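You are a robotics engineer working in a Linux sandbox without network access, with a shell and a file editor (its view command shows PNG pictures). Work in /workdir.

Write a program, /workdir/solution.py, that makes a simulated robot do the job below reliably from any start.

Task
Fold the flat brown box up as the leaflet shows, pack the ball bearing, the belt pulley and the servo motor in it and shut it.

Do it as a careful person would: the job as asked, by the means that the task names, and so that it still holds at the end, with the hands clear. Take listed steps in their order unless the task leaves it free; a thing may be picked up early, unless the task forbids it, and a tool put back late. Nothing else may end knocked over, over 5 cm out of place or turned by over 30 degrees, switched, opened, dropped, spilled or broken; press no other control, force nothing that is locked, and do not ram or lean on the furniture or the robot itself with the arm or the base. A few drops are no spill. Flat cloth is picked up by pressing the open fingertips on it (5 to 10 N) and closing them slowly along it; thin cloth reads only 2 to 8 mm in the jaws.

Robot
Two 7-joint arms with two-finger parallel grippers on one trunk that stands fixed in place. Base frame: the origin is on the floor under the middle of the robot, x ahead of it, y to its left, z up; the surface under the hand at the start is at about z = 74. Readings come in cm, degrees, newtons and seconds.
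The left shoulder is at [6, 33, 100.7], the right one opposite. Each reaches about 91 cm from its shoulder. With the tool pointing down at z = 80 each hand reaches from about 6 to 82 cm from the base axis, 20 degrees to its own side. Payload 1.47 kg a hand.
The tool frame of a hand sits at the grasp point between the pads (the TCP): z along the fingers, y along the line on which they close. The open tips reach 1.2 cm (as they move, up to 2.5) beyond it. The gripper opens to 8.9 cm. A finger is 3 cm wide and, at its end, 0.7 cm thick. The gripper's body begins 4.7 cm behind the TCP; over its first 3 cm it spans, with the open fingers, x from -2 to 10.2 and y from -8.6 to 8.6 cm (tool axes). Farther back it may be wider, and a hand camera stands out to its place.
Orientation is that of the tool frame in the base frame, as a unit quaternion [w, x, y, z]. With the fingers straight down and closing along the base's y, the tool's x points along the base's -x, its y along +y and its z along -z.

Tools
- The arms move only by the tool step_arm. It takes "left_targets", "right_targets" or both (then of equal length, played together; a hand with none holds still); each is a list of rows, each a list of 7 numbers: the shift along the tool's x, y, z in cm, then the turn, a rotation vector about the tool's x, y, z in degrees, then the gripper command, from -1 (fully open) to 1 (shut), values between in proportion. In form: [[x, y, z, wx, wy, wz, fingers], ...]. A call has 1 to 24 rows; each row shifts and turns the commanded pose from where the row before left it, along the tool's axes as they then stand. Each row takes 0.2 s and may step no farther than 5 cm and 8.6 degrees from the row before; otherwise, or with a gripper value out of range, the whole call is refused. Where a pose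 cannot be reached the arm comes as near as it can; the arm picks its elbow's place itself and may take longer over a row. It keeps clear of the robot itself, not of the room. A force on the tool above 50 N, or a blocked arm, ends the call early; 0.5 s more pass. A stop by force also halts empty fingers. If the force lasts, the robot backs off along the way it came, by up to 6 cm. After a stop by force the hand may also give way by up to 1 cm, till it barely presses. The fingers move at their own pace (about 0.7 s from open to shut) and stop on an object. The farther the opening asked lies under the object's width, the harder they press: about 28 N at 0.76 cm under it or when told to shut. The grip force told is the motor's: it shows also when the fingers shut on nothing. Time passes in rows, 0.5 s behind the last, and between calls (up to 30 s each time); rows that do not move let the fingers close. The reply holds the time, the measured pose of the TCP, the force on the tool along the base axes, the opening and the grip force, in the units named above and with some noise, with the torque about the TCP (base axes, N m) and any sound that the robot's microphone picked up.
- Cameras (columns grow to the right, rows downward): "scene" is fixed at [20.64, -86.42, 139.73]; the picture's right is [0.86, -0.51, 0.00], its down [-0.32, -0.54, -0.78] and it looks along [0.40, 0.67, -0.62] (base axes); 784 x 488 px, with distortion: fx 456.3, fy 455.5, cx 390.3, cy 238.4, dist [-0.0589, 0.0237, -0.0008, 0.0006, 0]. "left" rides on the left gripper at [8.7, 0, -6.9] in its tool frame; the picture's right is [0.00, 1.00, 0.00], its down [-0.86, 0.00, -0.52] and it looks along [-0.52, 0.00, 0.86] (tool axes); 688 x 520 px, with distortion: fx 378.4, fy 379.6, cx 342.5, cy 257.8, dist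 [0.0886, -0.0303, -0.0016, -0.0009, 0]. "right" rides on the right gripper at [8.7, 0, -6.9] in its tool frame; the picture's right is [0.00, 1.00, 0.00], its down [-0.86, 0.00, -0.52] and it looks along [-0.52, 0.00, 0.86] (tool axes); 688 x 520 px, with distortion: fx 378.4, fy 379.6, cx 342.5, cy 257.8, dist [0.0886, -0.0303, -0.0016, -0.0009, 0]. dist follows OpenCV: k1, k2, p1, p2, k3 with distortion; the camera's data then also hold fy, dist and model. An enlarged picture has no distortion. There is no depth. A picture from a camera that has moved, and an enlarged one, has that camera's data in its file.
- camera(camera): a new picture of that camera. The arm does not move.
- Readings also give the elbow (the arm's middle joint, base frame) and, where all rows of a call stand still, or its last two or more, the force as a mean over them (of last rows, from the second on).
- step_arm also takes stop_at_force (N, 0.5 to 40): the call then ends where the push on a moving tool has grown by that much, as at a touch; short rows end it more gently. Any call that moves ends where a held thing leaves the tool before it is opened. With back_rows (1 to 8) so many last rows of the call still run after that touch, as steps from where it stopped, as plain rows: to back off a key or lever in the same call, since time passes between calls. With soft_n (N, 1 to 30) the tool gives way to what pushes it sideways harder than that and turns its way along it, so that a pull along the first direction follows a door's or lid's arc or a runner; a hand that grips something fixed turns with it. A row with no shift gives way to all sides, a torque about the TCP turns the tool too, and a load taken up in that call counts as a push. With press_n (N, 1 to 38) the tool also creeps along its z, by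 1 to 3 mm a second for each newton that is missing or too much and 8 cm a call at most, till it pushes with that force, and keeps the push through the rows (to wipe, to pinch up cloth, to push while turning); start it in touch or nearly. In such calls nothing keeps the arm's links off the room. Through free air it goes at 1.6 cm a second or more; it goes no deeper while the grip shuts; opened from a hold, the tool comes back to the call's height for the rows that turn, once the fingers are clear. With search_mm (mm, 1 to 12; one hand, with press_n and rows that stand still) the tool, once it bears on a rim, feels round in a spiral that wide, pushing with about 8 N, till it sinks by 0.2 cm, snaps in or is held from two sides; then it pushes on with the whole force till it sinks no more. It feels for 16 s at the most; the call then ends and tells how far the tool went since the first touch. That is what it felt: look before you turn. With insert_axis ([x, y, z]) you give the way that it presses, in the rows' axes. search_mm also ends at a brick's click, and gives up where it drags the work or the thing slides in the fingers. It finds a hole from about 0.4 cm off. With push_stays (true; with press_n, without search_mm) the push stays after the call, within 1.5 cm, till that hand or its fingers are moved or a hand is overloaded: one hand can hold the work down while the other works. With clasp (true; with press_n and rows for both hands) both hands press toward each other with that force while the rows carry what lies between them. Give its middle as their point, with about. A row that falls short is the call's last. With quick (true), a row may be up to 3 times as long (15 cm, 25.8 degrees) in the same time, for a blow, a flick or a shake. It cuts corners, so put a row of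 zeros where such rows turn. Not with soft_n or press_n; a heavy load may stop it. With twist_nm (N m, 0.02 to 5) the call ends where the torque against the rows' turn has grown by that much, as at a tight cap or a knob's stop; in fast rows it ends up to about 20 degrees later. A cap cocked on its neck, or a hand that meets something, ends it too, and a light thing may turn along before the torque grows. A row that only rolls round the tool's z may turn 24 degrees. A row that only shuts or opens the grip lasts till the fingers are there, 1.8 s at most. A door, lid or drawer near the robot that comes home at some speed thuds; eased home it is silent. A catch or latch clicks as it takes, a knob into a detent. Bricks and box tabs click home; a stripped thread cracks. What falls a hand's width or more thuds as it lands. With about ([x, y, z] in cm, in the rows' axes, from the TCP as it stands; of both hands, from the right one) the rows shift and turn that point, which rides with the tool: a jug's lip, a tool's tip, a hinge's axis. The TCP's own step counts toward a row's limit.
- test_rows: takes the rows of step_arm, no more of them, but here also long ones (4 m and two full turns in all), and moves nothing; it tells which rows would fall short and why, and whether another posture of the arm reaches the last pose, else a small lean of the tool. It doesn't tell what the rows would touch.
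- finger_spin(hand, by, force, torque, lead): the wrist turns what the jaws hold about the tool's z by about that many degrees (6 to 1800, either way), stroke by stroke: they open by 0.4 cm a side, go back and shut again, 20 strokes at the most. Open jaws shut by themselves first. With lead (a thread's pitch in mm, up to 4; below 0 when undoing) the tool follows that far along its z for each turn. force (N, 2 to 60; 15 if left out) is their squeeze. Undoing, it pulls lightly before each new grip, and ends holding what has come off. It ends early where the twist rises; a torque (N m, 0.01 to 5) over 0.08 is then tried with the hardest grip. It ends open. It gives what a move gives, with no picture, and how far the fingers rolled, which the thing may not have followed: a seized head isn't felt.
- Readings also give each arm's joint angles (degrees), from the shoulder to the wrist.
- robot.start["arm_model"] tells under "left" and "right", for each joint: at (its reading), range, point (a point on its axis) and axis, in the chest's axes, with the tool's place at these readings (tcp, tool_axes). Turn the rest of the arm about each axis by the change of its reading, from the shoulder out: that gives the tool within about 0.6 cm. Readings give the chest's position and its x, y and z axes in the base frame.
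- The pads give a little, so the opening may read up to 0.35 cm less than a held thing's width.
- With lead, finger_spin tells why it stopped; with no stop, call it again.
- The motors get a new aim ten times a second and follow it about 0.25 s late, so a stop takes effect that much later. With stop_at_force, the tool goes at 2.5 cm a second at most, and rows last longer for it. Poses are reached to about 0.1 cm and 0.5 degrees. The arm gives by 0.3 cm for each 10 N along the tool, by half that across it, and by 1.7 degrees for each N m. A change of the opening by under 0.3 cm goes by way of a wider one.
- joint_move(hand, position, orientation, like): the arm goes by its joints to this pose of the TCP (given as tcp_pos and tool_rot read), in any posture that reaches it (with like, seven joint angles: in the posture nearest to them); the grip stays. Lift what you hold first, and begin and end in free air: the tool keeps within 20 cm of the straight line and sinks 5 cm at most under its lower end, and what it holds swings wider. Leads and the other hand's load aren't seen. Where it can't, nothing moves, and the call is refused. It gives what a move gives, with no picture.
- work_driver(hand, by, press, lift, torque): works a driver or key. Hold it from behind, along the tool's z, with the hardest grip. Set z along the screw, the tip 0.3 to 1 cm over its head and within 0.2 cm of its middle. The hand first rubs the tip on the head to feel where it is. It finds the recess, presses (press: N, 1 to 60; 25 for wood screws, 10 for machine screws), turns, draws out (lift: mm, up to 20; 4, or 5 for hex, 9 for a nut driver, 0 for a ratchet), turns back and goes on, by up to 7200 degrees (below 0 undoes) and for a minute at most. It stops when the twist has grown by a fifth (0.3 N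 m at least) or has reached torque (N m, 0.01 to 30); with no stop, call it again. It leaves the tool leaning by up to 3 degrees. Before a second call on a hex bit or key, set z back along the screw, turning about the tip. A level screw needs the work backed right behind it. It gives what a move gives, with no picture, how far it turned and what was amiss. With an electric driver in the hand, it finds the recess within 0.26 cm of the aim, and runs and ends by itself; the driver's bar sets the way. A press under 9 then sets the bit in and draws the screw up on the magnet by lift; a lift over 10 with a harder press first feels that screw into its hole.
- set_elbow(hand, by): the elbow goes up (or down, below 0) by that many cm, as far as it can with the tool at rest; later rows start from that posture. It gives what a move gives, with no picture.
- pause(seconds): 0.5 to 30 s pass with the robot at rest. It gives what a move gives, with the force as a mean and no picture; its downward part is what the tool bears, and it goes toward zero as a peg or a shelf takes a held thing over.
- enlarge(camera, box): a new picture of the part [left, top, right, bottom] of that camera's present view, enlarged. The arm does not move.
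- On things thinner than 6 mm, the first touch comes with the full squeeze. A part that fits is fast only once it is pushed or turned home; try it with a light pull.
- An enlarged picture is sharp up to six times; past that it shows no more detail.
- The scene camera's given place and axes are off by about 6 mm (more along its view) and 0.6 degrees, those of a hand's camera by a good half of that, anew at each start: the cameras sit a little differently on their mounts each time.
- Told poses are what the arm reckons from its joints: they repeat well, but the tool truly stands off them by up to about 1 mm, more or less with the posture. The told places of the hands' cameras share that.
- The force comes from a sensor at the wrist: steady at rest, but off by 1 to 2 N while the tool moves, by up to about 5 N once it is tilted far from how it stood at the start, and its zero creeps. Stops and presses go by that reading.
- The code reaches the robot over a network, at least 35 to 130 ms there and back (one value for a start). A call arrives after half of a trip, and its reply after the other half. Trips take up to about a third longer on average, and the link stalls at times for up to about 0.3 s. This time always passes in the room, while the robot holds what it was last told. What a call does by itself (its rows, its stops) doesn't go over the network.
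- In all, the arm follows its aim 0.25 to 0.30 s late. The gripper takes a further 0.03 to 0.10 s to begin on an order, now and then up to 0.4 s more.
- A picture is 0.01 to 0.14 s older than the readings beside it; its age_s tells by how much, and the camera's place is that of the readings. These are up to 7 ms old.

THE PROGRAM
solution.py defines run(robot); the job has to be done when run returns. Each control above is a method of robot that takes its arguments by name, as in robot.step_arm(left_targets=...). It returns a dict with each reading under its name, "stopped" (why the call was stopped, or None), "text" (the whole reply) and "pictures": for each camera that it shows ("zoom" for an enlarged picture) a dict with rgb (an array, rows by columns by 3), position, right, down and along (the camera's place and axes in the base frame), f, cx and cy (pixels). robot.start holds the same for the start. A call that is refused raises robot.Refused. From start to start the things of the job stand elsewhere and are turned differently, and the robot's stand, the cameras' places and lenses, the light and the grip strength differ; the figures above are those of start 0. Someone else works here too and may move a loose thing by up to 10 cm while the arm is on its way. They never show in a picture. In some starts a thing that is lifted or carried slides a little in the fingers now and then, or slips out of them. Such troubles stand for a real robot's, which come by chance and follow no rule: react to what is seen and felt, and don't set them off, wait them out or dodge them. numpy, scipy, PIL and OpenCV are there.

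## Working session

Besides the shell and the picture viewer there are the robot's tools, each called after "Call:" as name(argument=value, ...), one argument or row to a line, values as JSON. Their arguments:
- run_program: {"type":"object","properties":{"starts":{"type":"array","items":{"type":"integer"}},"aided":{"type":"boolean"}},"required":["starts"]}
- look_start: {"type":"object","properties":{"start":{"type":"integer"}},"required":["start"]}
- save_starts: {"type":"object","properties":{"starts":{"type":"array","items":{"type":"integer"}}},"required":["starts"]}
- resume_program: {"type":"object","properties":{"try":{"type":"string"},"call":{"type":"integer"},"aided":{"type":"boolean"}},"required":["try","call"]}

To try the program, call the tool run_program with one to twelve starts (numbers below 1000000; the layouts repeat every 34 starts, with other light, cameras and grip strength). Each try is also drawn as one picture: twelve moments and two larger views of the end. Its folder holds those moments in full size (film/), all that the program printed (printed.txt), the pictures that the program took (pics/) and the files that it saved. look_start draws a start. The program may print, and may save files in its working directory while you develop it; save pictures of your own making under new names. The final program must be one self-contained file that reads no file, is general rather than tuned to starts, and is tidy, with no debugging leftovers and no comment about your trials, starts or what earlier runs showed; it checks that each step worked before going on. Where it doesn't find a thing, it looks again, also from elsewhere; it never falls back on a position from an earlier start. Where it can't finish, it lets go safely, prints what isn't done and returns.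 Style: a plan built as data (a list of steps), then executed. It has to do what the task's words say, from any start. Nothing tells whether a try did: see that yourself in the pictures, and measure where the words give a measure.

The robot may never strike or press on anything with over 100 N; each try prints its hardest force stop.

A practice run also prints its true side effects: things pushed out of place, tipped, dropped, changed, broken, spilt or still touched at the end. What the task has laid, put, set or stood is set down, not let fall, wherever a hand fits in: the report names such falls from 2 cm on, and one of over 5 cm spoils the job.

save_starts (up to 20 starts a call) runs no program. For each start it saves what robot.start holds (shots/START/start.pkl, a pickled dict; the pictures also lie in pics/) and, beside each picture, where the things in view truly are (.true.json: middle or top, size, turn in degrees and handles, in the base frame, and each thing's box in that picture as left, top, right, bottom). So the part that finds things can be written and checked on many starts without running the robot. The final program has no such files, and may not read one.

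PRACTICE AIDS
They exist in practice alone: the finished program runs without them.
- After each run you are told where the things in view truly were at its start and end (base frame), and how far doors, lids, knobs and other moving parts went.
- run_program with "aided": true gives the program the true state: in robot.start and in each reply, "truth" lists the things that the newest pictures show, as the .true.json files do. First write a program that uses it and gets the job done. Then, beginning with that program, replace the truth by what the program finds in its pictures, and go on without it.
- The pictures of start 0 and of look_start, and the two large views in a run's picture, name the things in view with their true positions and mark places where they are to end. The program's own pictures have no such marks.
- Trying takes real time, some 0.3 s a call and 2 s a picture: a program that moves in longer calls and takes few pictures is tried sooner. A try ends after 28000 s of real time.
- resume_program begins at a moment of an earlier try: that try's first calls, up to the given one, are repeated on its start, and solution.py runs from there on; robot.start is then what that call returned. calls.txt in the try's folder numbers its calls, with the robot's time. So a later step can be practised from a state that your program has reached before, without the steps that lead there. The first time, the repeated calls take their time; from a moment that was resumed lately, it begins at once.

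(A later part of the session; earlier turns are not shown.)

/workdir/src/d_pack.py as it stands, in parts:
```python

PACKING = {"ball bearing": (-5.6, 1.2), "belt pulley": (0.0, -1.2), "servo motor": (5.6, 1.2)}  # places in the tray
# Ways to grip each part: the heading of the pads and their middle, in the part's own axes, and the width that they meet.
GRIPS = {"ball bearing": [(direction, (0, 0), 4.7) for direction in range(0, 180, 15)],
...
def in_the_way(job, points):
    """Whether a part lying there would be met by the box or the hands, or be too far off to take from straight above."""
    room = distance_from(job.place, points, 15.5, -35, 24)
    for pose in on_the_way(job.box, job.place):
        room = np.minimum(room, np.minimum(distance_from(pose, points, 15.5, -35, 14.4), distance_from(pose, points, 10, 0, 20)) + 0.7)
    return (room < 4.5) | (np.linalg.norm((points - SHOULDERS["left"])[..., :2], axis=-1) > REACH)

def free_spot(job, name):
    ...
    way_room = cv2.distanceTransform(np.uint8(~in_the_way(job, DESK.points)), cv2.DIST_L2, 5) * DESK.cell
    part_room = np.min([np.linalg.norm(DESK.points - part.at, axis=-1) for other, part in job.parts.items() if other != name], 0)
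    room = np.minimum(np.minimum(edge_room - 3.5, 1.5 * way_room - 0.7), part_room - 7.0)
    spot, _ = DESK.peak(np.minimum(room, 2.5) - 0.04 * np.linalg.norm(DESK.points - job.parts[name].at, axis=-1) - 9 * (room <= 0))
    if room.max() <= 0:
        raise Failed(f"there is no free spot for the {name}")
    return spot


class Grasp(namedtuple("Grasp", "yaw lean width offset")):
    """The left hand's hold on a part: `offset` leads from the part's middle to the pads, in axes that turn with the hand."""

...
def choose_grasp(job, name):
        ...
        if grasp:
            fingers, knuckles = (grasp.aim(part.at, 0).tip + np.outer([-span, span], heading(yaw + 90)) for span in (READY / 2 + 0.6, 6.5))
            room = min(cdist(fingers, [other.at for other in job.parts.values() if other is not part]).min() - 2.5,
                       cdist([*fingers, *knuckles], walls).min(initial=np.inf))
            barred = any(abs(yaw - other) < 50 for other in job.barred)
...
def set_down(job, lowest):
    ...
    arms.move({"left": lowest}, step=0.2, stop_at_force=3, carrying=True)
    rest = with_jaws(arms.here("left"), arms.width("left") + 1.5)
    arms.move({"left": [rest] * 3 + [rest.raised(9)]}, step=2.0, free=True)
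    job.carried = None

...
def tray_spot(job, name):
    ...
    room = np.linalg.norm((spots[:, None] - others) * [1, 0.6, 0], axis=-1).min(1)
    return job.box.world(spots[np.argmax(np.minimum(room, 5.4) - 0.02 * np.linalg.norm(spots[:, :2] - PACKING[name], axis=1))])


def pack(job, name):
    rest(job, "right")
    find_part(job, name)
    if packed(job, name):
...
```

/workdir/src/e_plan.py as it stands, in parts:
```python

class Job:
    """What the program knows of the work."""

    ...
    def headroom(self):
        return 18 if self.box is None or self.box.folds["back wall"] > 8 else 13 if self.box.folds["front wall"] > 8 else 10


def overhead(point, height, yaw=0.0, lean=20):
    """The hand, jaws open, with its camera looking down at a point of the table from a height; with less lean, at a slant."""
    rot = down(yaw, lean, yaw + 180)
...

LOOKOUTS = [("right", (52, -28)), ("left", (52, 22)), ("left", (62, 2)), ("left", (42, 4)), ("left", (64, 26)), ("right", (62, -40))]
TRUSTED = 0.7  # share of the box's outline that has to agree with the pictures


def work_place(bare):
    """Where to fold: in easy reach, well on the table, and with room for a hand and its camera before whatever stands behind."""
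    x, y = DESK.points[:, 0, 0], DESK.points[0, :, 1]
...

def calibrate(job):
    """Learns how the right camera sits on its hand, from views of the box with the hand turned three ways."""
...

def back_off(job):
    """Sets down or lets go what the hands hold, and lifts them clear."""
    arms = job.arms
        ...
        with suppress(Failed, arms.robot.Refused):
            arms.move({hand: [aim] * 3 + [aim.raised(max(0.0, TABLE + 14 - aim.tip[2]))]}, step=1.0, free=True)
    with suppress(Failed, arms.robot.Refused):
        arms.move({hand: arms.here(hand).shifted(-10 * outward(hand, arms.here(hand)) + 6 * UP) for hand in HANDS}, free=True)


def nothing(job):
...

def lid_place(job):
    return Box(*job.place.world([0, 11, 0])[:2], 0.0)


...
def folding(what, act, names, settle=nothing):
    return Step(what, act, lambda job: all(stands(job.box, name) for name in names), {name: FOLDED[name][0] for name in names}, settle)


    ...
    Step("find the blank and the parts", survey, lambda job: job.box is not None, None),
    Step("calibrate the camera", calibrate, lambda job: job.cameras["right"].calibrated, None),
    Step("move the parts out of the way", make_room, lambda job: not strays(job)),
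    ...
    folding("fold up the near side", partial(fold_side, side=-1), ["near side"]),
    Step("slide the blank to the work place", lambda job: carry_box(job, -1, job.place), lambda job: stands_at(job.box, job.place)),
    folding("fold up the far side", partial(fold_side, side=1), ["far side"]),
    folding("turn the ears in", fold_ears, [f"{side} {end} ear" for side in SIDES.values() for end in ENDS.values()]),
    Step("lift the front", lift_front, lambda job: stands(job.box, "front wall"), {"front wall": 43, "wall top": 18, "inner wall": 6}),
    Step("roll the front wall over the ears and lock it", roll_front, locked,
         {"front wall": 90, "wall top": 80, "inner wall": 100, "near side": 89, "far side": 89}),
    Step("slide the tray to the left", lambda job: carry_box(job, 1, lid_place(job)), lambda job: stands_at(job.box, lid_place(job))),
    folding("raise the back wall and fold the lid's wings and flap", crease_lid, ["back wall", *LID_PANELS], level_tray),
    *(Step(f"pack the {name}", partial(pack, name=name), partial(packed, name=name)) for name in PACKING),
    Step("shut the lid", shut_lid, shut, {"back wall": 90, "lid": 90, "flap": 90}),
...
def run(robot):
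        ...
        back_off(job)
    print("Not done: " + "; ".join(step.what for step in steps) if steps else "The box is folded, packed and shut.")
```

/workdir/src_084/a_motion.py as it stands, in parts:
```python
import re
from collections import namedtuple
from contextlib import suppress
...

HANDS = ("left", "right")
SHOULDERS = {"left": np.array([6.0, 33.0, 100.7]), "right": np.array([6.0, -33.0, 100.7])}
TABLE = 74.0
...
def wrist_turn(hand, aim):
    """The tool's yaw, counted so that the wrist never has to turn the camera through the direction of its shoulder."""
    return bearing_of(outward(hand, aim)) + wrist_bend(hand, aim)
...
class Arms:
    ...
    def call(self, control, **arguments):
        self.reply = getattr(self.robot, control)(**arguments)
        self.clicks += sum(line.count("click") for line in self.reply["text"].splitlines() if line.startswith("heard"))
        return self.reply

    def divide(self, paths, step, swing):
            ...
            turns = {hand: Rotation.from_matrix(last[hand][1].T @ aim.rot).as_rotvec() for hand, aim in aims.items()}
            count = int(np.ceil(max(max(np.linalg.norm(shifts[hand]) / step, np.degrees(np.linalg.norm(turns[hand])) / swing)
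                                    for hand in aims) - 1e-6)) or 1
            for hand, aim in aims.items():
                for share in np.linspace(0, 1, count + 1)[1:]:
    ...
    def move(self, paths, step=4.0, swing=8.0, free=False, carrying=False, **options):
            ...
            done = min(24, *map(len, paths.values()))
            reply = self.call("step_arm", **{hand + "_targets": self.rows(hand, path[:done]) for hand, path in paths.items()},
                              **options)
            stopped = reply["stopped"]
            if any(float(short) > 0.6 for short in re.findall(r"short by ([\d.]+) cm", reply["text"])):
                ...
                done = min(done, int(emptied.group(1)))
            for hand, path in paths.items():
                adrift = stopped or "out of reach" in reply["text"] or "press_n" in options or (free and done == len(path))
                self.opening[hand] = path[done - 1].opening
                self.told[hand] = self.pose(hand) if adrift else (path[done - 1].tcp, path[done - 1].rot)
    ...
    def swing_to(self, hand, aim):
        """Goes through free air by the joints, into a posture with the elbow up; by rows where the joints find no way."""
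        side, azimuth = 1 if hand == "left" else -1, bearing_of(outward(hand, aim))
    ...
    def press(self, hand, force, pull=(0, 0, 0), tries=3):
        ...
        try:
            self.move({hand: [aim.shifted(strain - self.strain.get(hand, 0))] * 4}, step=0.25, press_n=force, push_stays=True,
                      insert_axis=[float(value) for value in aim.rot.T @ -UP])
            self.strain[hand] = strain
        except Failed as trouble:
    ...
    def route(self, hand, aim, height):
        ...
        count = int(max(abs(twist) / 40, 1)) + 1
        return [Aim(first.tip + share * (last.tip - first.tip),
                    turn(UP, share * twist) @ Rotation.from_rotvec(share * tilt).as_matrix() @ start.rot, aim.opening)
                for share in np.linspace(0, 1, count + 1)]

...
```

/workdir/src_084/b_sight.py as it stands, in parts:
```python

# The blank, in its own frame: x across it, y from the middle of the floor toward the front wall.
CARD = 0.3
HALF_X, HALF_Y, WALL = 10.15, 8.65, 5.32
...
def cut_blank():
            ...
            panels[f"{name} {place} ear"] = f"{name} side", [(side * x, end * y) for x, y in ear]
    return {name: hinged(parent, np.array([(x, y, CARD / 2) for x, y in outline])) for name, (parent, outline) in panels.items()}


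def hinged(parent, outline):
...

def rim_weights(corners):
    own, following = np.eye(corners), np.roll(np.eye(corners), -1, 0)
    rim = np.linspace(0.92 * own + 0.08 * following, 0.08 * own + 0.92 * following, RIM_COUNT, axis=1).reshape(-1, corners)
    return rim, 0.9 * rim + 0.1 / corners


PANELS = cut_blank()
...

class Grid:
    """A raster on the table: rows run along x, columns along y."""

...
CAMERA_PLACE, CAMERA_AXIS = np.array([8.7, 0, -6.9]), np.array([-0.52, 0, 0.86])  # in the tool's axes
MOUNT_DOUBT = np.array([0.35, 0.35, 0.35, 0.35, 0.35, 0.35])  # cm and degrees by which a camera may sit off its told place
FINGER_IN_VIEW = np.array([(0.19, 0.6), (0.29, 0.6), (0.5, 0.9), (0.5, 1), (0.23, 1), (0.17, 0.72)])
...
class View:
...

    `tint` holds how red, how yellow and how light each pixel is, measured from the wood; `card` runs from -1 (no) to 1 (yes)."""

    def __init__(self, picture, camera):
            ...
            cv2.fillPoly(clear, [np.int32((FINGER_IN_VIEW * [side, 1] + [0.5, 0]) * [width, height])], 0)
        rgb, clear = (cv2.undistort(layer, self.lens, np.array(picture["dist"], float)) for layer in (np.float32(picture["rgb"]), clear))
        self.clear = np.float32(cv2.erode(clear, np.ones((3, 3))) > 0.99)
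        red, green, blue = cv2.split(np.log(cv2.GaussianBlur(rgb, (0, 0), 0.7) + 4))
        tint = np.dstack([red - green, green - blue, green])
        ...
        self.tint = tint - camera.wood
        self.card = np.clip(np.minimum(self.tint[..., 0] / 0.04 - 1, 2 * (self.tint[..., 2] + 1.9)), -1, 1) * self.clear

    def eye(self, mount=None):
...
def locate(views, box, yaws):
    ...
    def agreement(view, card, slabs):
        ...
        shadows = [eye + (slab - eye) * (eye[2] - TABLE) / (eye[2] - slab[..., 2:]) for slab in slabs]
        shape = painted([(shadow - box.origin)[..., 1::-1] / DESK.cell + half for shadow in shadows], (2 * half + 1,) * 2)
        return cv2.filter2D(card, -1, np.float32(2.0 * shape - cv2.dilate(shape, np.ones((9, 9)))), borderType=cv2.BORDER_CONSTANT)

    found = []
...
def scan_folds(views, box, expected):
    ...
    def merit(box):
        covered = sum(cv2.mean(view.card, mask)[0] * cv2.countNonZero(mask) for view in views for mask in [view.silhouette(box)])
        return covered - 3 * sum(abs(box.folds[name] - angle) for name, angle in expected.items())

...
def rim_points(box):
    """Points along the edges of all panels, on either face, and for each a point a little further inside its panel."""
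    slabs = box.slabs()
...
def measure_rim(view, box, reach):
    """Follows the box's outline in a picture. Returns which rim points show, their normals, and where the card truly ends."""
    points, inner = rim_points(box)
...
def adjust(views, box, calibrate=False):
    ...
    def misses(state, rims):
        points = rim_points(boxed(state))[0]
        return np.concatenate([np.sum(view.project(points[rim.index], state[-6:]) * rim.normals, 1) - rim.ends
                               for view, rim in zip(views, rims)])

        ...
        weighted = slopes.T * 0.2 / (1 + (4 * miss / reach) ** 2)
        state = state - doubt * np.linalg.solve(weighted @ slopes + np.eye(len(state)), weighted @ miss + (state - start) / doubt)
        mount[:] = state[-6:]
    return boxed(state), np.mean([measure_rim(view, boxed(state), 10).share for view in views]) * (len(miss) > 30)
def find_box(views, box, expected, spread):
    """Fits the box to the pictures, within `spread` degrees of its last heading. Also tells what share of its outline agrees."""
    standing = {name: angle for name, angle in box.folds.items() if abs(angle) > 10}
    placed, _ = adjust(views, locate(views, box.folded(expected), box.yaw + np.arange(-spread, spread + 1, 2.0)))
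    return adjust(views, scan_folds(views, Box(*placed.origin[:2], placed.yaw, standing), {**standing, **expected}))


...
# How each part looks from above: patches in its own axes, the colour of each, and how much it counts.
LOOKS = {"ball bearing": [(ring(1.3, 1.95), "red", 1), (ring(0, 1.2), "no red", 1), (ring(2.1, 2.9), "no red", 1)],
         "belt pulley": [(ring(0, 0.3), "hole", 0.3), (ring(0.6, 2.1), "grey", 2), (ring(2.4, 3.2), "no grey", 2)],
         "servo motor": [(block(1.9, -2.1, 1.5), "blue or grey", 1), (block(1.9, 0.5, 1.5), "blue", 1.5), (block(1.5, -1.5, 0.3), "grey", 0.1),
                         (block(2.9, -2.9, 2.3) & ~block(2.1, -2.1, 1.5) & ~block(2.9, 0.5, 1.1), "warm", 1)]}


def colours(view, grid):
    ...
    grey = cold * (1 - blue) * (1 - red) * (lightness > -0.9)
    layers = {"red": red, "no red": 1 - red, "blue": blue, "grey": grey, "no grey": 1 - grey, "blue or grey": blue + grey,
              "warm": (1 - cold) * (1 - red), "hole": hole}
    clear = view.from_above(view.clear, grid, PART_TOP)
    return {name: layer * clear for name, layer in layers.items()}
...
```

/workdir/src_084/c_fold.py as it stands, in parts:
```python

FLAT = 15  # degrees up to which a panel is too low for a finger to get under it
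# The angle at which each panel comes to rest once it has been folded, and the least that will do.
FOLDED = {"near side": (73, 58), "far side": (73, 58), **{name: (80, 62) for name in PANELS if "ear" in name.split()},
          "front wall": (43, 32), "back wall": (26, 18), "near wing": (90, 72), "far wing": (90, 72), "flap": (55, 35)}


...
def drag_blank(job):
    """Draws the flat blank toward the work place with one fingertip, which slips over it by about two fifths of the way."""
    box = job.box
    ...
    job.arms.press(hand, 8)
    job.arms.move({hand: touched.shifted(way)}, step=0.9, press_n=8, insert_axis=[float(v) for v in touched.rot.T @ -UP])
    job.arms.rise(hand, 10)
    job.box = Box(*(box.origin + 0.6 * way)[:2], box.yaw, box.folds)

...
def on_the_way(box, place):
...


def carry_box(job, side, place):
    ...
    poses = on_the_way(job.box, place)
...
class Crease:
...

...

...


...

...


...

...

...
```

```bash
cd /workdir; cp -r src src_085pre; cat src/[a-y]*_*.py > /tmp/before.py
cat > /tmp/tidy.py <<'E'
import re
def sub(f,pairs):
    s=open('src/'+f).read()
    for a,b in pairs:
        assert s.count(a)==1,(f,a,s.count(a))
        s=s.replace(a,b)
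    open('src/'+f,'w').write(s)
def head(t): return '# '+('-'*4)+' '+t+' '+'-'*(112-len(t))+'\n'

sub('a_motion.py',[
('import re\nfrom collections', '''"""Folds a flat mailer box, packs a ball bearing, a belt pulley and a servo motor in it and shuts the lid.

The job is the list PLAN at the end. Each step is done, checked with the hands' cameras and done again if need be.
Lengths are in cm, angles in degrees, forces in newtons.
"""

import re
from collections'''),
('\nHANDS = (', '\n'+head('Moving the arms')+'\nHANDS = ('),
('''    """The tool's yaw, counted so that the wrist never has to turn the camera through the direction of its shoulder."""''',
 '''    """The tool's yaw, counted so that the wrist never turns the camera through the direction of its shoulder."""'''),
('''        self.clicks += sum(line.count("click") for line in self.reply["text"].splitlines() if line.startswith("heard"))
''','''        heard = [line for line in self.reply["text"].splitlines() if line.startswith("heard")]
        self.clicks += sum(line.count("click") for line in heard)
'''),
('''            count = int(np.ceil(max(max(np.linalg.norm(shifts[hand]) / step, np.degrees(np.linalg.norm(turns[hand])) / swing)
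                                    for hand in aims) - 1e-6)) or 1
''','''            needed = max(max(np.linalg.norm(shifts[hand]) / step, np.degrees(np.linalg.norm(turns[hand])) / swing)
                         for hand in aims)
            count = int(np.ceil(needed - 1e-6)) or 1
'''),
('''            reply = self.call("step_arm", **{hand + "_targets": self.rows(hand, path[:done]) for hand, path in paths.items()},
                              **options)
''','''            targets = {hand + "_targets": self.rows(hand, path[:done]) for hand, path in paths.items()}
            reply = self.call("step_arm", **targets, **options)
'''),
('''            for hand, path in paths.items():
                adrift = stopped or "out of reach" in reply["text"] or "press_n" in options or (free and done == len(path))
''','''            strayed = stopped or "out of reach" in reply["text"] or "press_n" in options
            for hand, path in paths.items():
                adrift = strayed or (free and done == len(path))
'''),
('''        """Goes through free air by the joints, into a posture with the elbow up; by rows where the joints find no way."""''',
 '''        """Goes through free air by the joints, into a posture with the elbow up; by rows where they find no way."""'''),
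('''            self.move({hand: [aim.shifted(strain - self.strain.get(hand, 0))] * 4}, step=0.25, press_n=force, push_stays=True,
                      insert_axis=[float(value) for value in aim.rot.T @ -UP])
''','''            self.move({hand: [aim.shifted(strain - self.strain.get(hand, 0))] * 4}, step=0.25, press_n=force,
                      push_stays=True, insert_axis=[float(value) for value in aim.rot.T @ -UP])
'''),
('''        return [Aim(first.tip + share * (last.tip - first.tip),
                    turn(UP, share * twist) @ Rotation.from_rotvec(share * tilt).as_matrix() @ start.rot, aim.opening)
''','''        return [Aim(first.tip + share * (last.tip - first.tip),
                    turn(UP, share * twist) @ Rotation.from_rotvec(share * tilt).as_matrix() @ start.rot, aim.opening)
'''),
])

sub('b_sight.py',[
('\n# The blank, in its own frame', '\n\n'+head('The box')+'\n# The blank, in its own frame'),
('''    return {name: hinged(parent, np.array([(x, y, CARD / 2) for x, y in outline])) for name, (parent, outline) in panels.items()}
''','''    return {name: hinged(parent, np.array([(x, y, CARD / 2) for x, y in outline]))
            for name, (parent, outline) in panels.items()}
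'''),
('''def rim_weights(corners):
    own, following = np.eye(corners), np.roll(np.eye(corners), -1, 0)
    rim = np.linspace(0.92 * own + 0.08 * following, 0.08 * own + 0.92 * following, RIM_COUNT, axis=1).reshape(-1, corners)
''','''def rim_weights(corners):
    """Weights of an outline's corners that give points along its edges, and points a little further inside."""
    own, following = np.eye(corners), np.roll(np.eye(corners), -1, 0)
    first, last = 0.92 * own + 0.08 * following, 0.08 * own + 0.92 * following
    rim = np.linspace(first, last, RIM_COUNT, axis=1).reshape(-1, corners)
'''),
('class Grid:', head('Seeing')+'\nclass Grid:'),
('''MOUNT_DOUBT = np.array([0.35, 0.35, 0.35, 0.35, 0.35, 0.35])  # cm''','''MOUNT_DOUBT = np.full(6, 0.35)  # cm'''),
('''    `tint` holds how red, how yellow and how light each pixel is, measured from the wood; `card` runs from -1 (no) to 1 (yes)."""
''','''    `tint` holds how red, how yellow and how light each pixel is, measured from the wood.
    `card` tells whether a pixel shows the box, from -1 (no) to 1 (yes).
    """
'''),
('''        rgb, clear = (cv2.undistort(layer, self.lens, np.array(picture["dist"], float)) for layer in (np.float32(picture["rgb"]), clear))
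''','''        rgb, clear = (cv2.undistort(layer, self.lens, np.array(picture["dist"], float))
                      for layer in (np.float32(picture["rgb"]), clear))
'''),
('''        self.card = np.clip(np.minimum(self.tint[..., 0] / 0.04 - 1, 2 * (self.tint[..., 2] + 1.9)), -1, 1) * self.clear
''','''        brown = np.minimum(self.tint[..., 0] / 0.04 - 1, 2 * (self.tint[..., 2] + 1.9))
        self.card = np.clip(brown, -1, 1) * self.clear
'''),
('''        shape = painted([(shadow - box.origin)[..., 1::-1] / DESK.cell + half for shadow in shadows], (2 * half + 1,) * 2)
        return cv2.filter2D(card, -1, np.float32(2.0 * shape - cv2.dilate(shape, np.ones((9, 9)))), borderType=cv2.BORDER_CONSTANT)
''','''        cells = [(shadow - box.origin)[..., 1::-1] / DESK.cell + half for shadow in shadows]
        shape = painted(cells, (2 * half + 1,) * 2)
        kernel = np.float32(2.0 * shape - cv2.dilate(shape, np.ones((9, 9))))
        return cv2.filter2D(card, -1, kernel, borderType=cv2.BORDER_CONSTANT)
'''),
('''        covered = sum(cv2.mean(view.card, mask)[0] * cv2.countNonZero(mask) for view in views for mask in [view.silhouette(box)])
''','''        masks = [view.silhouette(box) for view in views]
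        covered = sum(cv2.mean(view.card, mask)[0] * cv2.countNonZero(mask) for view, mask in zip(views, masks))
'''),
('''    """Points along the edges of all panels, on either face, and for each a point a little further inside its panel."""''',
 '''    """Points along the edges of all panels, on either face, and for each a point a little inside its panel."""'''),
('''    """Follows the box's outline in a picture. Returns which rim points show, their normals, and where the card truly ends."""''',
 '''    """Follows the box's outline in a picture. Returns which rim points show, their normals and where the card ends."""'''),
('''        return np.concatenate([np.sum(view.project(points[rim.index], state[-6:]) * rim.normals, 1) - rim.ends
''','''        return np.concatenate([np.sum(view.project(points[rim.index], state[-6:]) * rim.normals, 1) - rim.ends
'''),
('''        state = state - doubt * np.linalg.solve(weighted @ slopes + np.eye(len(state)), weighted @ miss + (state - start) / doubt)
''','''        gradient = weighted @ miss + (state - start) / doubt
        state = state - doubt * np.linalg.solve(weighted @ slopes + np.eye(len(state)), gradient)
'''),
('''    """Fits the box to the pictures, within `spread` degrees of its last heading. Also tells what share of its outline agrees."""''',
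 '''    """Fits the box to the pictures, within `spread` degrees of its heading. Also tells how much of its rim agrees."""'''),
('''    return adjust(views, scan_folds(views, Box(*placed.origin[:2], placed.yaw, standing), {**standing, **expected}))
''','''    return adjust(views, scan_folds(views, Box(*placed.origin[:2], placed.yaw, standing), {**standing, **expected}))
'''),
('''LOOKS = {"ball bearing": [(ring(1.3, 1.95), "red", 1), (ring(0, 1.2), "no red", 1), (ring(2.1, 2.9), "no red", 1)],
         "belt pulley": [(ring(0, 0.3), "hole", 0.3), (ring(0.6, 2.1), "grey", 2), (ring(2.4, 3.2), "no grey", 2)],
         "servo motor": [(block(1.9, -2.1, 1.5), "blue or grey", 1), (block(1.9, 0.5, 1.5), "blue", 1.5), (block(1.5, -1.5, 0.3), "grey", 0.1),
                         (block(2.9, -2.9, 2.3) & ~block(2.1, -2.1, 1.5) & ~block(2.9, 0.5, 1.1), "warm", 1)]}
''','''LOOKS = {"ball bearing": [(ring(1.3, 1.95), "red", 1), (ring(0, 1.2), "no red", 1), (ring(2.1, 2.9), "no red", 1)],
         "belt pulley": [(ring(0, 0.3), "hole", 0.3), (ring(0.6, 2.1), "grey", 2), (ring(2.4, 3.2), "no grey", 2)],
         "servo motor": [(block(1.9, -2.1, 1.5), "blue or grey", 1), (block(1.9, 0.5, 1.5), "blue", 1.5),
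                         (block(1.5, -1.5, 0.3), "grey", 0.1),
                         (block(2.9, -2.9, 2.3) & ~block(2.1, -2.1, 1.5) & ~block(2.9, 0.5, 1.1), "warm", 1)]}
'''),
('''    layers = {"red": red, "no red": 1 - red, "blue": blue, "grey": grey, "no grey": 1 - grey, "blue or grey": blue + grey,
              "warm": (1 - cold) * (1 - red), "hole": hole}
''','''    layers = {"red": red, "no red": 1 - red, "blue": blue, "grey": grey, "no grey": 1 - grey,
              "blue or grey": blue + grey, "warm": (1 - cold) * (1 - red), "hole": hole}
'''),
])

sub('c_fold.py',[
('\nFLAT = 15', '\n'+head('Folding')+'\nFLAT = 15'),
('''FOLDED = {"near side": (73, 58), "far side": (73, 58), **{name: (80, 62) for name in PANELS if "ear" in name.split()},
          "front wall": (43, 32), "back wall": (26, 18), "near wing": (90, 72), "far wing": (90, 72), "flap": (55, 35)}
''','''FOLDED = {"near side": (73, 58), "far side": (73, 58), **{name: (80, 62) for name in PANELS if "ear" in name.split()},
          "front wall": (43, 32), "back wall": (26, 18), "near wing": (90, 72), "far wing": (90, 72), "flap": (55, 35)}
'''),
('''    """Draws the flat blank toward the work place with one fingertip, which slips over it by about two fifths of the way."""''',
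 '''    """Draws the flat blank toward the work place with one fingertip, which slips by about two fifths of the way."""'''),
('''    job.arms.move({hand: touched.shifted(way)}, step=0.9, press_n=8, insert_axis=[float(v) for v in touched.rot.T @ -UP])
''','''    job.arms.move({hand: touched.shifted(way)}, step=0.9, press_n=8,
                  insert_axis=[float(value) for value in touched.rot.T @ -UP])
'''),
('''    return [Box(*row, box.folds) for row in np.linspace([*box.origin[:2], box.yaw], [*place.origin[:2], place.yaw], count)]
''','''    poses = np.linspace([*box.origin[:2], box.yaw], [*place.origin[:2], place.yaw], count)
    return [Box(*pose, box.folds) for pose in poses]
'''),
('''    path = min(([pose.aim([side * HALF_X, 0, CARD / 2] + lean @ [0, -3, WALL - 2.0], lean @ down(yaw)) for pose in poses]
                for yaw in (-90, 90)), key=lambda path: max(abs(wrist_bend("right", aim)) for aim in path))
''','''    grip = [side * HALF_X, 0, CARD / 2] + lean @ [0, -3, WALL - 2.0]
    paths = ([pose.aim(grip, lean @ down(yaw)) for pose in poses] for yaw in (-90, 90))
    path = min(paths, key=lambda path: max(abs(wrist_bend("right", aim)) for aim in path))
'''),
('''    def __init__(self, box, hinge, outward, length, yaw=None):
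        self.box, self.hinge, self.out, self.length = box, np.array([*hinge, 0.0]), heading(outward), length
        self.along, self.rot = heading(outward + 90), down(outward if yaw is None else yaw)
''','''    def __init__(self, box, hinge, way_out, length, yaw=None):
        self.box, self.hinge, self.out, self.length = box, np.array([*hinge, 0.0]), heading(way_out), length
        self.along, self.rot = heading(way_out + 90), down(way_out if yaw is None else yaw)
'''),
('''        if angle <= 90:
            return self.aim(self.length * c + CARD / 2 * s, max(0.2, CARD / 2 * (1 - c) + self.length * s - overlap), along)
        return self.aim((self.length - overlap) * c + CARD / 2 * s, CARD / 2 * (1 - c) + (self.length - overlap) * s, along)
''','''        out, up = CARD / 2 * s, CARD / 2 * (1 - c)
        if angle <= 90:
            return self.aim(self.length * c + out, max(0.2, up + self.length * s - overlap), along)
        return self.aim((self.length - overlap) * c + out, up + (self.length - overlap) * s, along)
'''),
('''    """Finds a flat panel's edge by touch and corrects the crease's place. Returns the height at which to push on it."""''',
 '''    """Finds a flat panel's edge by touch and corrects the crease's place. Returns the height at which to push."""'''),
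('''    """Pushes a lifted panel over to `peak` degrees, sliding along it away from the other hand, and lets it come back."""''',
 '''    """Pushes a lifted panel over to `peak` degrees, sliding away from the other hand, and lets it come back."""'''),
('''    """Which hand folds a side and which holds the floor, so that both reach and the arms stay apart; None if they can't."""''',
 '''    """Which hand folds a side and which holds the floor, both in reach and apart. None if there is no such way."""'''),
('''        crease = Crease(box, [side * HALF_X, 0], way, WALL, azimuth + np.clip((way - azimuth + 180) % 360 - 180, -160, 160))
        roles = Roles(worker, holder, crease, -5 * side * flip, (-0.25 - 1.25 * side, 2.5 * flip), down(20 * flip, 20, 110 * flip))
''','''        yaw = azimuth + np.clip((way - azimuth + 180) % 360 - 180, -160, 160)
        crease = Crease(box, [side * HALF_X, 0], way, WALL, yaw)
        roles = Roles(worker, holder, crease, slide=-5 * side * flip, point=(-0.25 - 1.25 * side, 2.5 * flip),
                      rot=down(20 * flip, 20, 110 * flip))
'''),
('''    """Takes an ear by its top edge and rolls it round its crease, far enough for it to spring back to square."""''',
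 '''    """Takes an ear by its top edge and rolls it round its crease, far enough for it to spring back to square."""'''),
('''    arms.move({hand: [at(angle) for angle in np.linspace(152, 82, 10)] + [at(82, 2)] * 3 + [at(82, 2, 12)]}, step=2.5, free=True)
''','''    arms.move({hand: [at(angle) for angle in np.linspace(152, 82, 10)] + [at(82, 2)] * 3 + [at(82, 2, 12)]},
              step=2.5, free=True)
'''),
('''# The ways of the finger that rolls the front over and tucks it in: rows to get there, its tip's x, y and z, the opening, lean and yaw.
''','''# The ways of the finger that rolls the front over and tucks it in.
# Each stop holds the rows to get there, the fingertip's x, y and z, the jaws' opening, and the hand's lean and yaw.
'''),
('''TUCK_WAY = [ROLL_WAY[-1], (2, -5.5, 4.0, 4.0, 5.8, 30, 0), (2, -5.5, 4.75, 3.1, 4.85, 28, 0), (2, -5.5, 5.45, 2.3, 3.85, 21, 0),
            (2, -5.5, 5.95, 1.6, 3.1, 12, 0), (2, -5.5, 6.45, 0.7, 2.5, 0, 0)]
''','''TUCK_WAY = [ROLL_WAY[-1], (2, -5.5, 4.0, 4.0, 5.8, 30, 0), (2, -5.5, 4.75, 3.1, 4.85, 28, 0),
            (2, -5.5, 5.45, 2.3, 3.85, 21, 0), (2, -5.5, 5.95, 1.6, 3.1, 12, 0), (2, -5.5, 6.45, 0.7, 2.5, 0, 0)]
'''),
('''    """Leads the left hand along a way. Stops where the card bears it up harder than `limit`, and returns whether it got through."""''',
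 '''    """Leads the left hand along a way, till the card bears it up harder than `limit`. Tells if it got through."""'''),
('''    """One finger rolls the front wall over the ears while the other keeps the near side upright, then backs the wall."""''',
 '''    """One finger rolls the front wall over the ears; the other keeps the near side upright, then backs the wall."""'''),
('''    """Creases the back wall: the lid is held down, and the tray is tipped up by its front wall while pushed onto that crease."""''',
 '''    """Creases the back wall: with the lid held down, the tray is pushed onto that crease and tipped up over it."""'''),
('''    arms.move({"left": [at(angle, reach) for angle in np.linspace(88, 30, 14)] + [at(30, reach + 1), at(30, reach + 2)]}, free=True)
''','''    back = [at(angle, reach) for angle in np.linspace(88, 30, 14)]
    arms.move({"left": back + [at(30, reach + 1), at(30, reach + 2)]}, free=True)
'''),
('''# For each panel on the lid: its crease's middle, the way out from it and its length; how hard to push, how far to fold and slide.
''','''# For each panel on the lid: its crease's middle, the way out from it and the panel's length;
# then how hard to push, how far to fold and how far to slide along it.
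'''),
('''def crease_lid(job):
''','''def crease_lid(job):
    """Raises the back wall, then folds up the lid's wings and flap while the left hand holds the lid down."""
'''),
('''    job.arms.move({"left": [job.box.aim(point, down(90)) for point in ([0, 3.9, 13], [0, 6.2, 9.5], [0, 7.5, 7.5])]},
                  step=0.6, free=True, stop_at_force=8)
''','''    stroke = [job.box.aim(point, down(90)) for point in ([0, 3.9, 13], [0, 6.2, 9.5], [0, 7.5, 7.5])]
    job.arms.move({"left": stroke}, step=0.6, free=True, stop_at_force=8)
'''),
('''def shut_lid(job):
''','''def shut_lid(job):
    """The right hand swings the lid over; the left steadies the tray, tucks the flap in and presses the lid home."""
'''),
('''def fold_side(job, side):
''','''def fold_side(job, side):
    """Folds a side up, and so far over that it stays nearly upright."""
'''),
('''def fold_ears(job):
''','''def fold_ears(job):
    """Turns the four ears in, each with one hand while the other holds the blank down."""
'''),
('''def lift_front(job):
''','''def lift_front(job):
    """Bends the front up from the table, so that a finger can roll it over."""
'''),
])

sub('d_pack.py',[
('\nPACKING = ', '\n'+head('Packing')+'\nPACKING = '),
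('''    """Whether a part lying there would be met by the box or the hands, or be too far off to take from straight above."""''',
 '''    """Whether a part lying there would be met by the box or the hands, or be too far off to take from above."""'''),
('''        room = np.minimum(room, np.minimum(distance_from(pose, points, 15.5, -35, 14.4), distance_from(pose, points, 10, 0, 20)) + 0.7)
''','''        passing = np.minimum(distance_from(pose, points, 15.5, -35, 14.4), distance_from(pose, points, 10, 0, 20))
        room = np.minimum(room, passing + 0.7)
'''),
('''    part_room = np.min([np.linalg.norm(DESK.points - part.at, axis=-1) for other, part in job.parts.items() if other != name], 0)
    room = np.minimum(np.minimum(edge_room - 3.5, 1.5 * way_room - 0.7), part_room - 7.0)
    spot, _ = DESK.peak(np.minimum(room, 2.5) - 0.04 * np.linalg.norm(DESK.points - job.parts[name].at, axis=-1) - 9 * (room <= 0))
    if room.max() <= 0:
        raise Failed(f"there is no free spot for the {name}")
    return spot
''','''    distances = {other: np.linalg.norm(DESK.points - part.at, axis=-1) for other, part in job.parts.items()}
    part_room = np.min([distance for other, distance in distances.items() if other != name], 0)
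    room = np.minimum(np.minimum(edge_room - 3.5, 1.5 * way_room - 0.7), part_room - 7.0)
    if room.max() <= 0:
        raise Failed(f"there is no free spot for the {name}")
    return DESK.peak(np.minimum(room, 2.5) - 0.04 * distances[name] - 9 * (room <= 0))[0]
'''),
('''    """The left hand's hold on a part: `offset` leads from the part's middle to the pads, in axes that turn with the hand."""''',
 '''    """The left hand's hold on a part: `offset` leads from its middle to the pads, in axes that turn with the hand."""'''),
('''            fingers, knuckles = (grasp.aim(part.at, 0).tip + np.outer([-span, span], heading(yaw + 90)) for span in (READY / 2 + 0.6, 6.5))
''','''            fingers, knuckles = (grasp.aim(part.at, 0).tip + np.outer([-span, span], heading(yaw + 90))
                                 for span in (READY / 2 + 0.6, 6.5))
'''),
('''    rest = with_jaws(arms.here("left"), arms.width("left") + 1.5)
    arms.move({"left": [rest] * 3 + [rest.raised(9)]}, step=2.0, free=True)
''','''    released = with_jaws(arms.here("left"), arms.width("left") + 1.5)
    arms.move({"left": [released] * 3 + [released.raised(9)]}, step=2.0, free=True)
'''),
('''    return job.box.world(spots[np.argmax(np.minimum(room, 5.4) - 0.02 * np.linalg.norm(spots[:, :2] - PACKING[name], axis=1))])
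''','''    detour = np.linalg.norm(spots[:, :2] - PACKING[name], axis=1)
    return job.box.world(spots[np.argmax(np.minimum(room, 5.4) - 0.02 * detour)])
'''),
('''def pack(job, name):
''','''def pack(job, name):
    """Puts a part in the tray. One that only a leaning hand reaches is first brought nearer."""
'''),
])

sub('e_plan.py',[
('\nclass Job:', '\n'+head('Looking round')+'\nclass Job:'),
('''        return 18 if self.box is None or self.box.folds["back wall"] > 8 else 13 if self.box.folds["front wall"] > 8 else 10
''','''        """The height at which a hand clears the box as it stands."""
        if self.box is None or self.box.folds["back wall"] > 8:
            return 18
        return 13 if self.box.folds["front wall"] > 8 else 10
'''),
('''    """The hand, jaws open, with its camera looking down at a point of the table from a height; with less lean, at a slant."""''',
 '''    """The open hand, its camera looking down at a point of the table from a height; with less lean, at a slant."""'''),
('''LOOKOUTS = [("right", (52, -28)), ("left", (52, 22)), ("left", (62, 2)), ("left", (42, 4)), ("left", (64, 26)), ("right", (62, -40))]
''','''LOOKOUTS = [("right", (52, -28)), ("left", (52, 22)), ("left", (62, 2)),
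            ("left", (42, 4)), ("left", (64, 26)), ("right", (62, -40))]
'''),
('''    """Where to fold: in easy reach, well on the table, and with room for a hand and its camera before whatever stands behind."""''',
 '''    """Where to fold: in easy reach, well on the table, and with room for a hand before whatever stands behind."""'''),
('def back_off(job):', head('The plan')+'\ndef back_off(job):'),
('''            arms.move({hand: [aim] * 3 + [aim.raised(max(0.0, TABLE + 14 - aim.tip[2]))]}, step=1.0, free=True)
    with suppress(Failed, arms.robot.Refused):
        arms.move({hand: arms.here(hand).shifted(-10 * outward(hand, arms.here(hand)) + 6 * UP) for hand in HANDS}, free=True)
''','''            arms.move({hand: [aim] * 3 + [aim.raised(max(0.0, TABLE + 14 - aim.tip[2]))]}, step=1.0, free=True)
    drawn_in = {hand: arms.here(hand).shifted(-10 * outward(hand, arms.here(hand)) + 6 * UP) for hand in HANDS}
    with suppress(Failed, arms.robot.Refused):
        arms.move(drawn_in, free=True)
'''),
('''def lid_place(job):
''','''def lid_place(job):
    """Where the tray has to stand for both hands to reach the lid."""
'''),
('''    return Step(what, act, lambda job: all(stands(job.box, name) for name in names), {name: FOLDED[name][0] for name in names}, settle)
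''','''    expected = {name: FOLDED[name][0] for name in names}
    return Step(what, act, lambda job: all(stands(job.box, name) for name in names), expected, settle)
'''),
('''    Step("slide the blank to the work place", lambda job: carry_box(job, -1, job.place), lambda job: stands_at(job.box, job.place)),
''','''    Step("slide the blank to the work place", lambda job: carry_box(job, -1, job.place),
         lambda job: stands_at(job.box, job.place)),
'''),
('''    Step("lift the front", lift_front, lambda job: stands(job.box, "front wall"), {"front wall": 43, "wall top": 18, "inner wall": 6}),
''','''    Step("lift the front", lift_front, lambda job: stands(job.box, "front wall"),
         {"front wall": 43, "wall top": 18, "inner wall": 6}),
'''),
('''    Step("slide the tray to the left", lambda job: carry_box(job, 1, lid_place(job)), lambda job: stands_at(job.box, lid_place(job))),
''','''    Step("slide the tray to the left", lambda job: carry_box(job, 1, lid_place(job)),
         lambda job: stands_at(job.box, lid_place(job))),
'''),
('''    print("Not done: " + "; ".join(step.what for step in steps) if steps else "The box is folded, packed and shut.")
''','''    if steps:
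        print("Not done: " + "; ".join(step.what for step in steps))
    else:
        print("The box is folded, packed and shut.")
'''),
])
E
python /tmp/tidy.py && ./mk.sh final && awk 'length>120{print FILENAME":"FNR": "length": "$0}' src/[a-y]*.py; wc -l solution.py
python - <<'E'
import ast,difflib,re
def norm(p):
    t=ast.parse(open(p).read())
    for n in ast.walk(t):
        if isinstance(n,(ast.FunctionDef,ast.ClassDef,ast.Module)) and n.body and isinstance(n.body[0],ast.Expr) and isinstance(getattr(n.body[0],'value',0),ast.Constant):
            n.body=n.body[1:] or [ast.Pass()]
    return ast.unparse(t).splitlines()
for l in difflib.unified_diff(norm('/tmp/before.py'),norm('/workdir/solution.py'),n=0,lineterm=''):
    if not l.startswith('@@'): print(l[:230])
# unused top-level names
src=open('/workdir/solution.py').read(); t=ast.parse(src)
names=set()
for n in t.body:
    if isinstance(n,(ast.FunctionDef,ast.ClassDef)): names.add(n.name)
    elif isinstance(n,ast.Assign):
        for x in ast.walk(n.targets[0]):
            if isinstance(x,ast.Name): names.add(x.id)
    elif isinstance(n,(ast.Import,ast.ImportFrom)):
        for a in n.names: names.add(a.asname or a.name)
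used={x.id for x in ast.walk(t) if isinstance(x,ast.Name) and isinstance(x.ctx,ast.Load)}
print('unused',names-used)
meth={f.name for c in t.body if isinstance(c,ast.ClassDef) for f in c.body if isinstance(f,ast.FunctionDef)}
print('unused methods',meth-{x.attr for x in ast.walk(t) if isinstance(x,ast.Attribute)})
for f in ast.walk(t):
    if isinstance(f,ast.FunctionDef):
        loc={x.id for x in ast.walk(f) if isinstance(x,ast.Name) and isinstance(x.ctx,ast.Store)}|{a.arg for a in f.args.args}
        ld={x.id for x in ast.walk(f) if isinstance(x,ast.Name) and isinstance(x.ctx,ast.Load)}
        if loc&names: print('shadow',f.name,loc&names)
        if loc-ld-{'_'}: print('unused local',f.name,loc-ld-{'_'})
E
```

```text
src/d_pack.py:6: 121: # Ways to grip each part: the heading of the pads and their middle, in the part's own axes, and the width that they meet.
src/e_plan.py:187: 121:     folding("raise the back wall and fold the lid's wings and flap", crease_lid, ["back wall", *LID_PANELS], level_tray),
1361 solution.py
--- 
+++ 
-        self.clicks += sum((line.count('click') for line in self.reply['text'].splitlines() if line.startswith('heard')))
+        heard = [line for line in self.reply['text'].splitlines() if line.startswith('heard')]
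+        self.clicks += sum((line.count('click') for line in heard))
-            count = int(np.ceil(max((max(np.linalg.norm(shifts[hand]) / step, np.degrees(np.linalg.norm(turns[hand])) / swing) for hand in aims)) - 1e-06)) or 1
+            needed = max((max(np.linalg.norm(shifts[hand]) / step, np.degrees(np.linalg.norm(turns[hand])) / swing) for hand in aims))
+            count = int(np.ceil(needed - 1e-06)) or 1
-            reply = self.call('step_arm', **{hand + '_targets': self.rows(hand, path[:done]) for hand, path in paths.items()}, **options)
+            targets = {hand + '_targets': self.rows(hand, path[:done]) for hand, path in paths.items()}
+            reply = self.call('step_arm', **targets, **options)
+            strayed = stopped or 'out of reach' in reply['text'] or 'press_n' in options
-                adrift = stopped or 'out of reach' in reply['text'] or 'press_n' in options or (free and done == len(path))
+                adrift = strayed or (free and done == len(path))
-    rim = np.linspace(0.92 * own + 0.08 * following, 0.08 * own + 0.92 * following, RIM_COUNT, axis=1).reshape(-1, corners)
+    first, last = (0.92 * own + 0.08 * following, 0.08 * own + 0.92 * following)
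+    rim = np.linspace(first, last, RIM_COUNT, axis=1).reshape(-1, corners)
-MOUNT_DOUBT = np.array([0.35, 0.35, 0.35, 0.35, 0.35, 0.35])
+MOUNT_DOUBT = np.full(6, 0.35)
-        self.card = np.clip(np.minimum(self.tint[..., 0] / 0.04 - 1, 2 * (self.tint[..., 2] + 1.9)), -1, 1) * self.clear
+        brown = np.minimum(self.tint[..., 0] / 0.04 - 1, 2 * (self.tint[..., 2] + 1.9))
+        self.card = np.clip(brown, -1, 1) * self.clear
-        shape = painted([(shadow - box.origin)[..., 1::-1] / DESK.cell + half for shadow in shadows], (2 * half + 1,) * 2)
-        return cv2.filter2D(card, -1, np.float32(2.0 * shape - cv2.dilate(shape, np.ones((9, 9)))), borderType=cv2.BORDER_CONSTANT)
+        cells = [(shadow - box.origin)[..., 1::-1] / DESK.cell + half for shadow in shadows]
+        shape = painted(cells, (2 * half + 1,) * 2)
+        kernel = np.float32(2.0 * shape - cv2.dilate(shape, np.ones((9, 9))))
+        return cv2.filter2D(card, -1, kernel, borderType=cv2.BORDER_CONSTANT)
-        covered = sum((cv2.mean(view.card, mask)[0] * cv2.countNonZero(mask) for view in views for mask in [view.silhouette(box)]))
+        masks = [view.silhouette(box) for view in views]
+        covered = sum((cv2.mean(view.card, mask)[0] * cv2.countNonZero(mask) for view, mask in zip(views, masks)))
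-        state = state - doubt * np.linalg.solve(weighted @ slopes + np.eye(len(state)), weighted @ miss + (state - start) / doubt)
+        gradient = weighted @ miss + (state - start) / doubt
+        state = state - doubt * np.linalg.solve(weighted @ slopes + np.eye(len(state)), gradient)
-    job.arms.move({hand: touched.shifted(way)}, step=0.9, press_n=8, insert_axis=[float(v) for v in touched.rot.T @ -UP])
+    job.arms.move({hand: touched.shifted(way)}, step=0.9, press_n=8, insert_axis=[float(value) for value in touched.rot.T @ -UP])
-    return [Box(*row, box.folds) for row in np.linspace([*box.origin[:2], box.yaw], [*place.origin[:2], place.yaw], count)]
+    poses = np.linspace([*box.origin[:2], box.yaw], [*place.origin[:2], place.yaw], count)
+    return [Box(*pose, box.folds) for pose in poses]
-    path = min(([pose.aim([side * HALF_X, 0, CARD / 2] + lean @ [0, -3, WALL - 2.0], lean @ down(yaw)) for pose in poses] for yaw in (-90, 90)), key=lambda path: max((abs(wrist_bend('right', aim)) for aim in path)))
+    grip = [side * HALF_X, 0, CARD / 2] + lean @ [0, -3, WALL - 2.0]
+    paths = ([pose.aim(grip, lean @ down(yaw)) for pose in poses] for yaw in (-90, 90))
+    path = min(paths, key=lambda path: max((abs(wrist_bend('right', aim)) for aim in path)))
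-    def __init__(self, box, hinge, outward, length, yaw=None):
-        self.box, self.hinge, self.out, self.length = (box, np.array([*hinge, 0.0]), heading(outward), length)
-        self.along, self.rot = (heading(outward + 90), down(outward if yaw is None else yaw))
+    def __init__(self, box, hinge, way_out, length, yaw=None):
+        self.box, self.hinge, self.out, self.length = (box, np.array([*hinge, 0.0]), heading(way_out), length)
+        self.along, self.rot = (heading(way_out + 90), down(way_out if yaw is None else yaw))
+        out, up = (CARD / 2 * s, CARD / 2 * (1 - c))
-            return self.aim(self.length * c + CARD / 2 * s, max(0.2, CARD / 2 * (1 - c) + self.length * s - overlap), along)
-        return self.aim((self.length - overlap) * c + CARD / 2 * s, CARD / 2 * (1 - c) + (self.length - overlap) * s, along)
+            return self.aim(self.length * c + out, max(0.2, up + self.length * s - overlap), along)
+        return self.aim((self.length - overlap) * c + out, up + (self.length - overlap) * s, along)
-        crease = Crease(box, [side * HALF_X, 0], way, WALL, azimuth + np.clip((way - azimuth + 180) % 360 - 180, -160, 160))
-        roles = Roles(worker, holder, crease, -5 * side * flip, (-0.25 - 1.25 * side, 2.5 * flip), down(20 * flip, 20, 110 * flip))
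+        yaw = azimuth + np.clip((way - azimuth + 180) % 360 - 180, -160, 160)
+        crease = Crease(box, [side * HALF_X, 0], way, WALL, yaw)
+        roles = Roles(worker, holder, crease, slide=-5 * side * flip, point=(-0.25 - 1.25 * side, 2.5 * flip), rot=down(20 * flip, 20, 110 * flip))
-    arms.move({'left': [at(angle, reach) for angle in np.linspace(88, 30, 14)] + [at(30, reach + 1), at(30, reach + 2)]}, free=True)
+    back = [at(angle, reach) for angle in np.linspace(88, 30, 14)]
+    arms.move({'left': back + [at(30, reach + 1), at(30, reach + 2)]}, free=True)
-    job.arms.move({'left': [job.box.aim(point, down(90)) for point in ([0, 3.9, 13], [0, 6.2, 9.5], [0, 7.5, 7.5])]}, step=0.6, free=True, stop_at_force=8)
+    stroke = [job.box.aim(point, down(90)) for point in ([0, 3.9, 13], [0, 6.2, 9.5], [0, 7.5, 7.5])]
+    job.arms.move({'left': stroke}, step=0.6, free=True, stop_at_force=8)
-        room = np.minimum(room, np.minimum(distance_from(pose, points, 15.5, -35, 14.4), distance_from(pose, points, 10, 0, 20)) + 0.7)
+        passing = np.minimum(distance_from(pose, points, 15.5, -35, 14.4), distance_from(pose, points, 10, 0, 20))
+        room = np.minimum(room, passing + 0.7)
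-    part_room = np.min([np.linalg.norm(DESK.points - part.at, axis=-1) for other, part in job.parts.items() if other != name], 0)
+    distances = {other: np.linalg.norm(DESK.points - part.at, axis=-1) for other, part in job.parts.items()}
+    part_room = np.min([distance for other, distance in distances.items() if other != name], 0)
-    spot, _ = DESK.peak(np.minimum(room, 2.5) - 0.04 * np.linalg.norm(DESK.points - job.parts[name].at, axis=-1) - 9 * (room <= 0))
-    return spot
+    return DESK.peak(np.minimum(room, 2.5) - 0.04 * distances[name] - 9 * (room <= 0))[0]
-    rest = with_jaws(arms.here('left'), arms.width('left') + 1.5)
-    arms.move({'left': [rest] * 3 + [rest.raised(9)]}, step=2.0, free=True)
+    released = with_jaws(arms.here('left'), arms.width('left') + 1.5)
+    arms.move({'left': [released] * 3 + [released.raised(9)]}, step=2.0, free=True)
-    return job.box.world(spots[np.argmax(np.minimum(room, 5.4) - 0.02 * np.linalg.norm(spots[:, :2] - PACKING[name], axis=1))])
+    detour = np.linalg.norm(spots[:, :2] - PACKING[name], axis=1)
+    return job.box.world(spots[np.argmax(np.minimum(room, 5.4) - 0.02 * detour)])
-        return 18 if self.box is None or self.box.folds['back wall'] > 8 else 13 if self.box.folds['front wall'] > 8 else 10
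+        if self.box is None or self.box.folds['back wall'] > 8:
+            return 18
+        return 13 if self.box.folds['front wall'] > 8 else 10
+    drawn_in = {hand: arms.here(hand).shifted(-10 * outward(hand, arms.here(hand)) + 6 * UP) for hand in HANDS}
-        arms.move({hand: arms.here(hand).shifted(-10 * outward(hand, arms.here(hand)) + 6 * UP) for hand in HANDS}, free=True)
+        arms.move(drawn_in, free=True)
-    return Step(what, act, lambda job: all((stands(job.box, name) for name in names)), {name: FOLDED[name][0] for name in names}, settle)
+    expected = {name: FOLDED[name][0] for name in names}
+    return Step(what, act, lambda job: all((stands(job.box, name) for name in names)), expected, settle)
-    print('Not done: ' + '; '.join((step.what for step in steps)) if steps else 'The box is folded, packed and shut.')
+    if steps:
+        print('Not done: ' + '; '.join((step.what for step in steps)))
+    else:
+        print('The box is folded, packed and shut.')
unused {'run'}
unused methods {'__init__'}
shadow adjust {'calibrate'}
unused local nothing {'job'}
```

```bash
cd /workdir; python - <<'E'
def sub(f,pairs):
    s=open('src/'+f).read()
    for a,b in pairs:
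        assert s.count(a)==1,(f,a,s.count(a))
        s=s.replace(a,b)
    open('src/'+f,'w').write(s)
sub('d_pack.py',[("in the part's own axes, and the width that they meet.","in the part's own axes, and the width they meet.")])
sub('e_plan.py',[('''crease_lid, ["back wall", *LID_PANELS], level_tray),''','''crease_lid, ["back wall", *LID_PANELS],
            settle=level_tray),'''),('def calibrate(job):','def calibrate_camera(job):'),('"calibrate the camera", calibrate,','"calibrate the camera", calibrate_camera,')])
E
./mk.sh "0,99,None,4"; tail -2 solution.py; cat sm
```

```text
    note(r); Image.fromarray(r['pictures']['zoom' if box else cam]['rgb']).save(name+'.png')
def run(robot): dev(robot,0,99,None,4)
#!/usr/bin/env python3
# sm RUN [v]: summary of each start of a run; without v only what is unusual
import sys,glob,re,os
V=len(sys.argv)>2
for d in sorted(glob.glob('/workdir/runs/'+sys.argv[1]+'*/')):
    print('---',os.path.basename(d[:-1])); step='?'; n=0; worst=0
    for l in open(d+'log.txt'):
        l=re.sub(' +',' ',l.strip())
        if l.startswith('=='): step=l.split()[1]; n=0
        elif l.startswith('see'):
            n+=1; m=re.match(r'see \d (\S+) d\[ ?(\S+) (\S+)\] (\S+)(.*)',l)
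            if m and int(step)>=2: worst=max(worst,abs(float(m[2])),abs(float(m[3])))
            if V or n>1 or float(l.split()[2])<0.93 or (m and '=' in m[5]): print(f'[{step}]',l[:200])
        elif l.startswith('parts'):
            if V: print(f'[{step}]',l)
        elif re.match(r'\d+ ',l):
            if ('out of reach' in l or 'STOP' in l) and not ('left the tool' in l and (step=='9' or 'w8' in l)): print(f'[{step}]  ',l[:210])
        elif l and not re.match('left|right|chest|time|stopped in',l): print(f'[{step}]',l[:230])
    print('worst pose error',worst)
```

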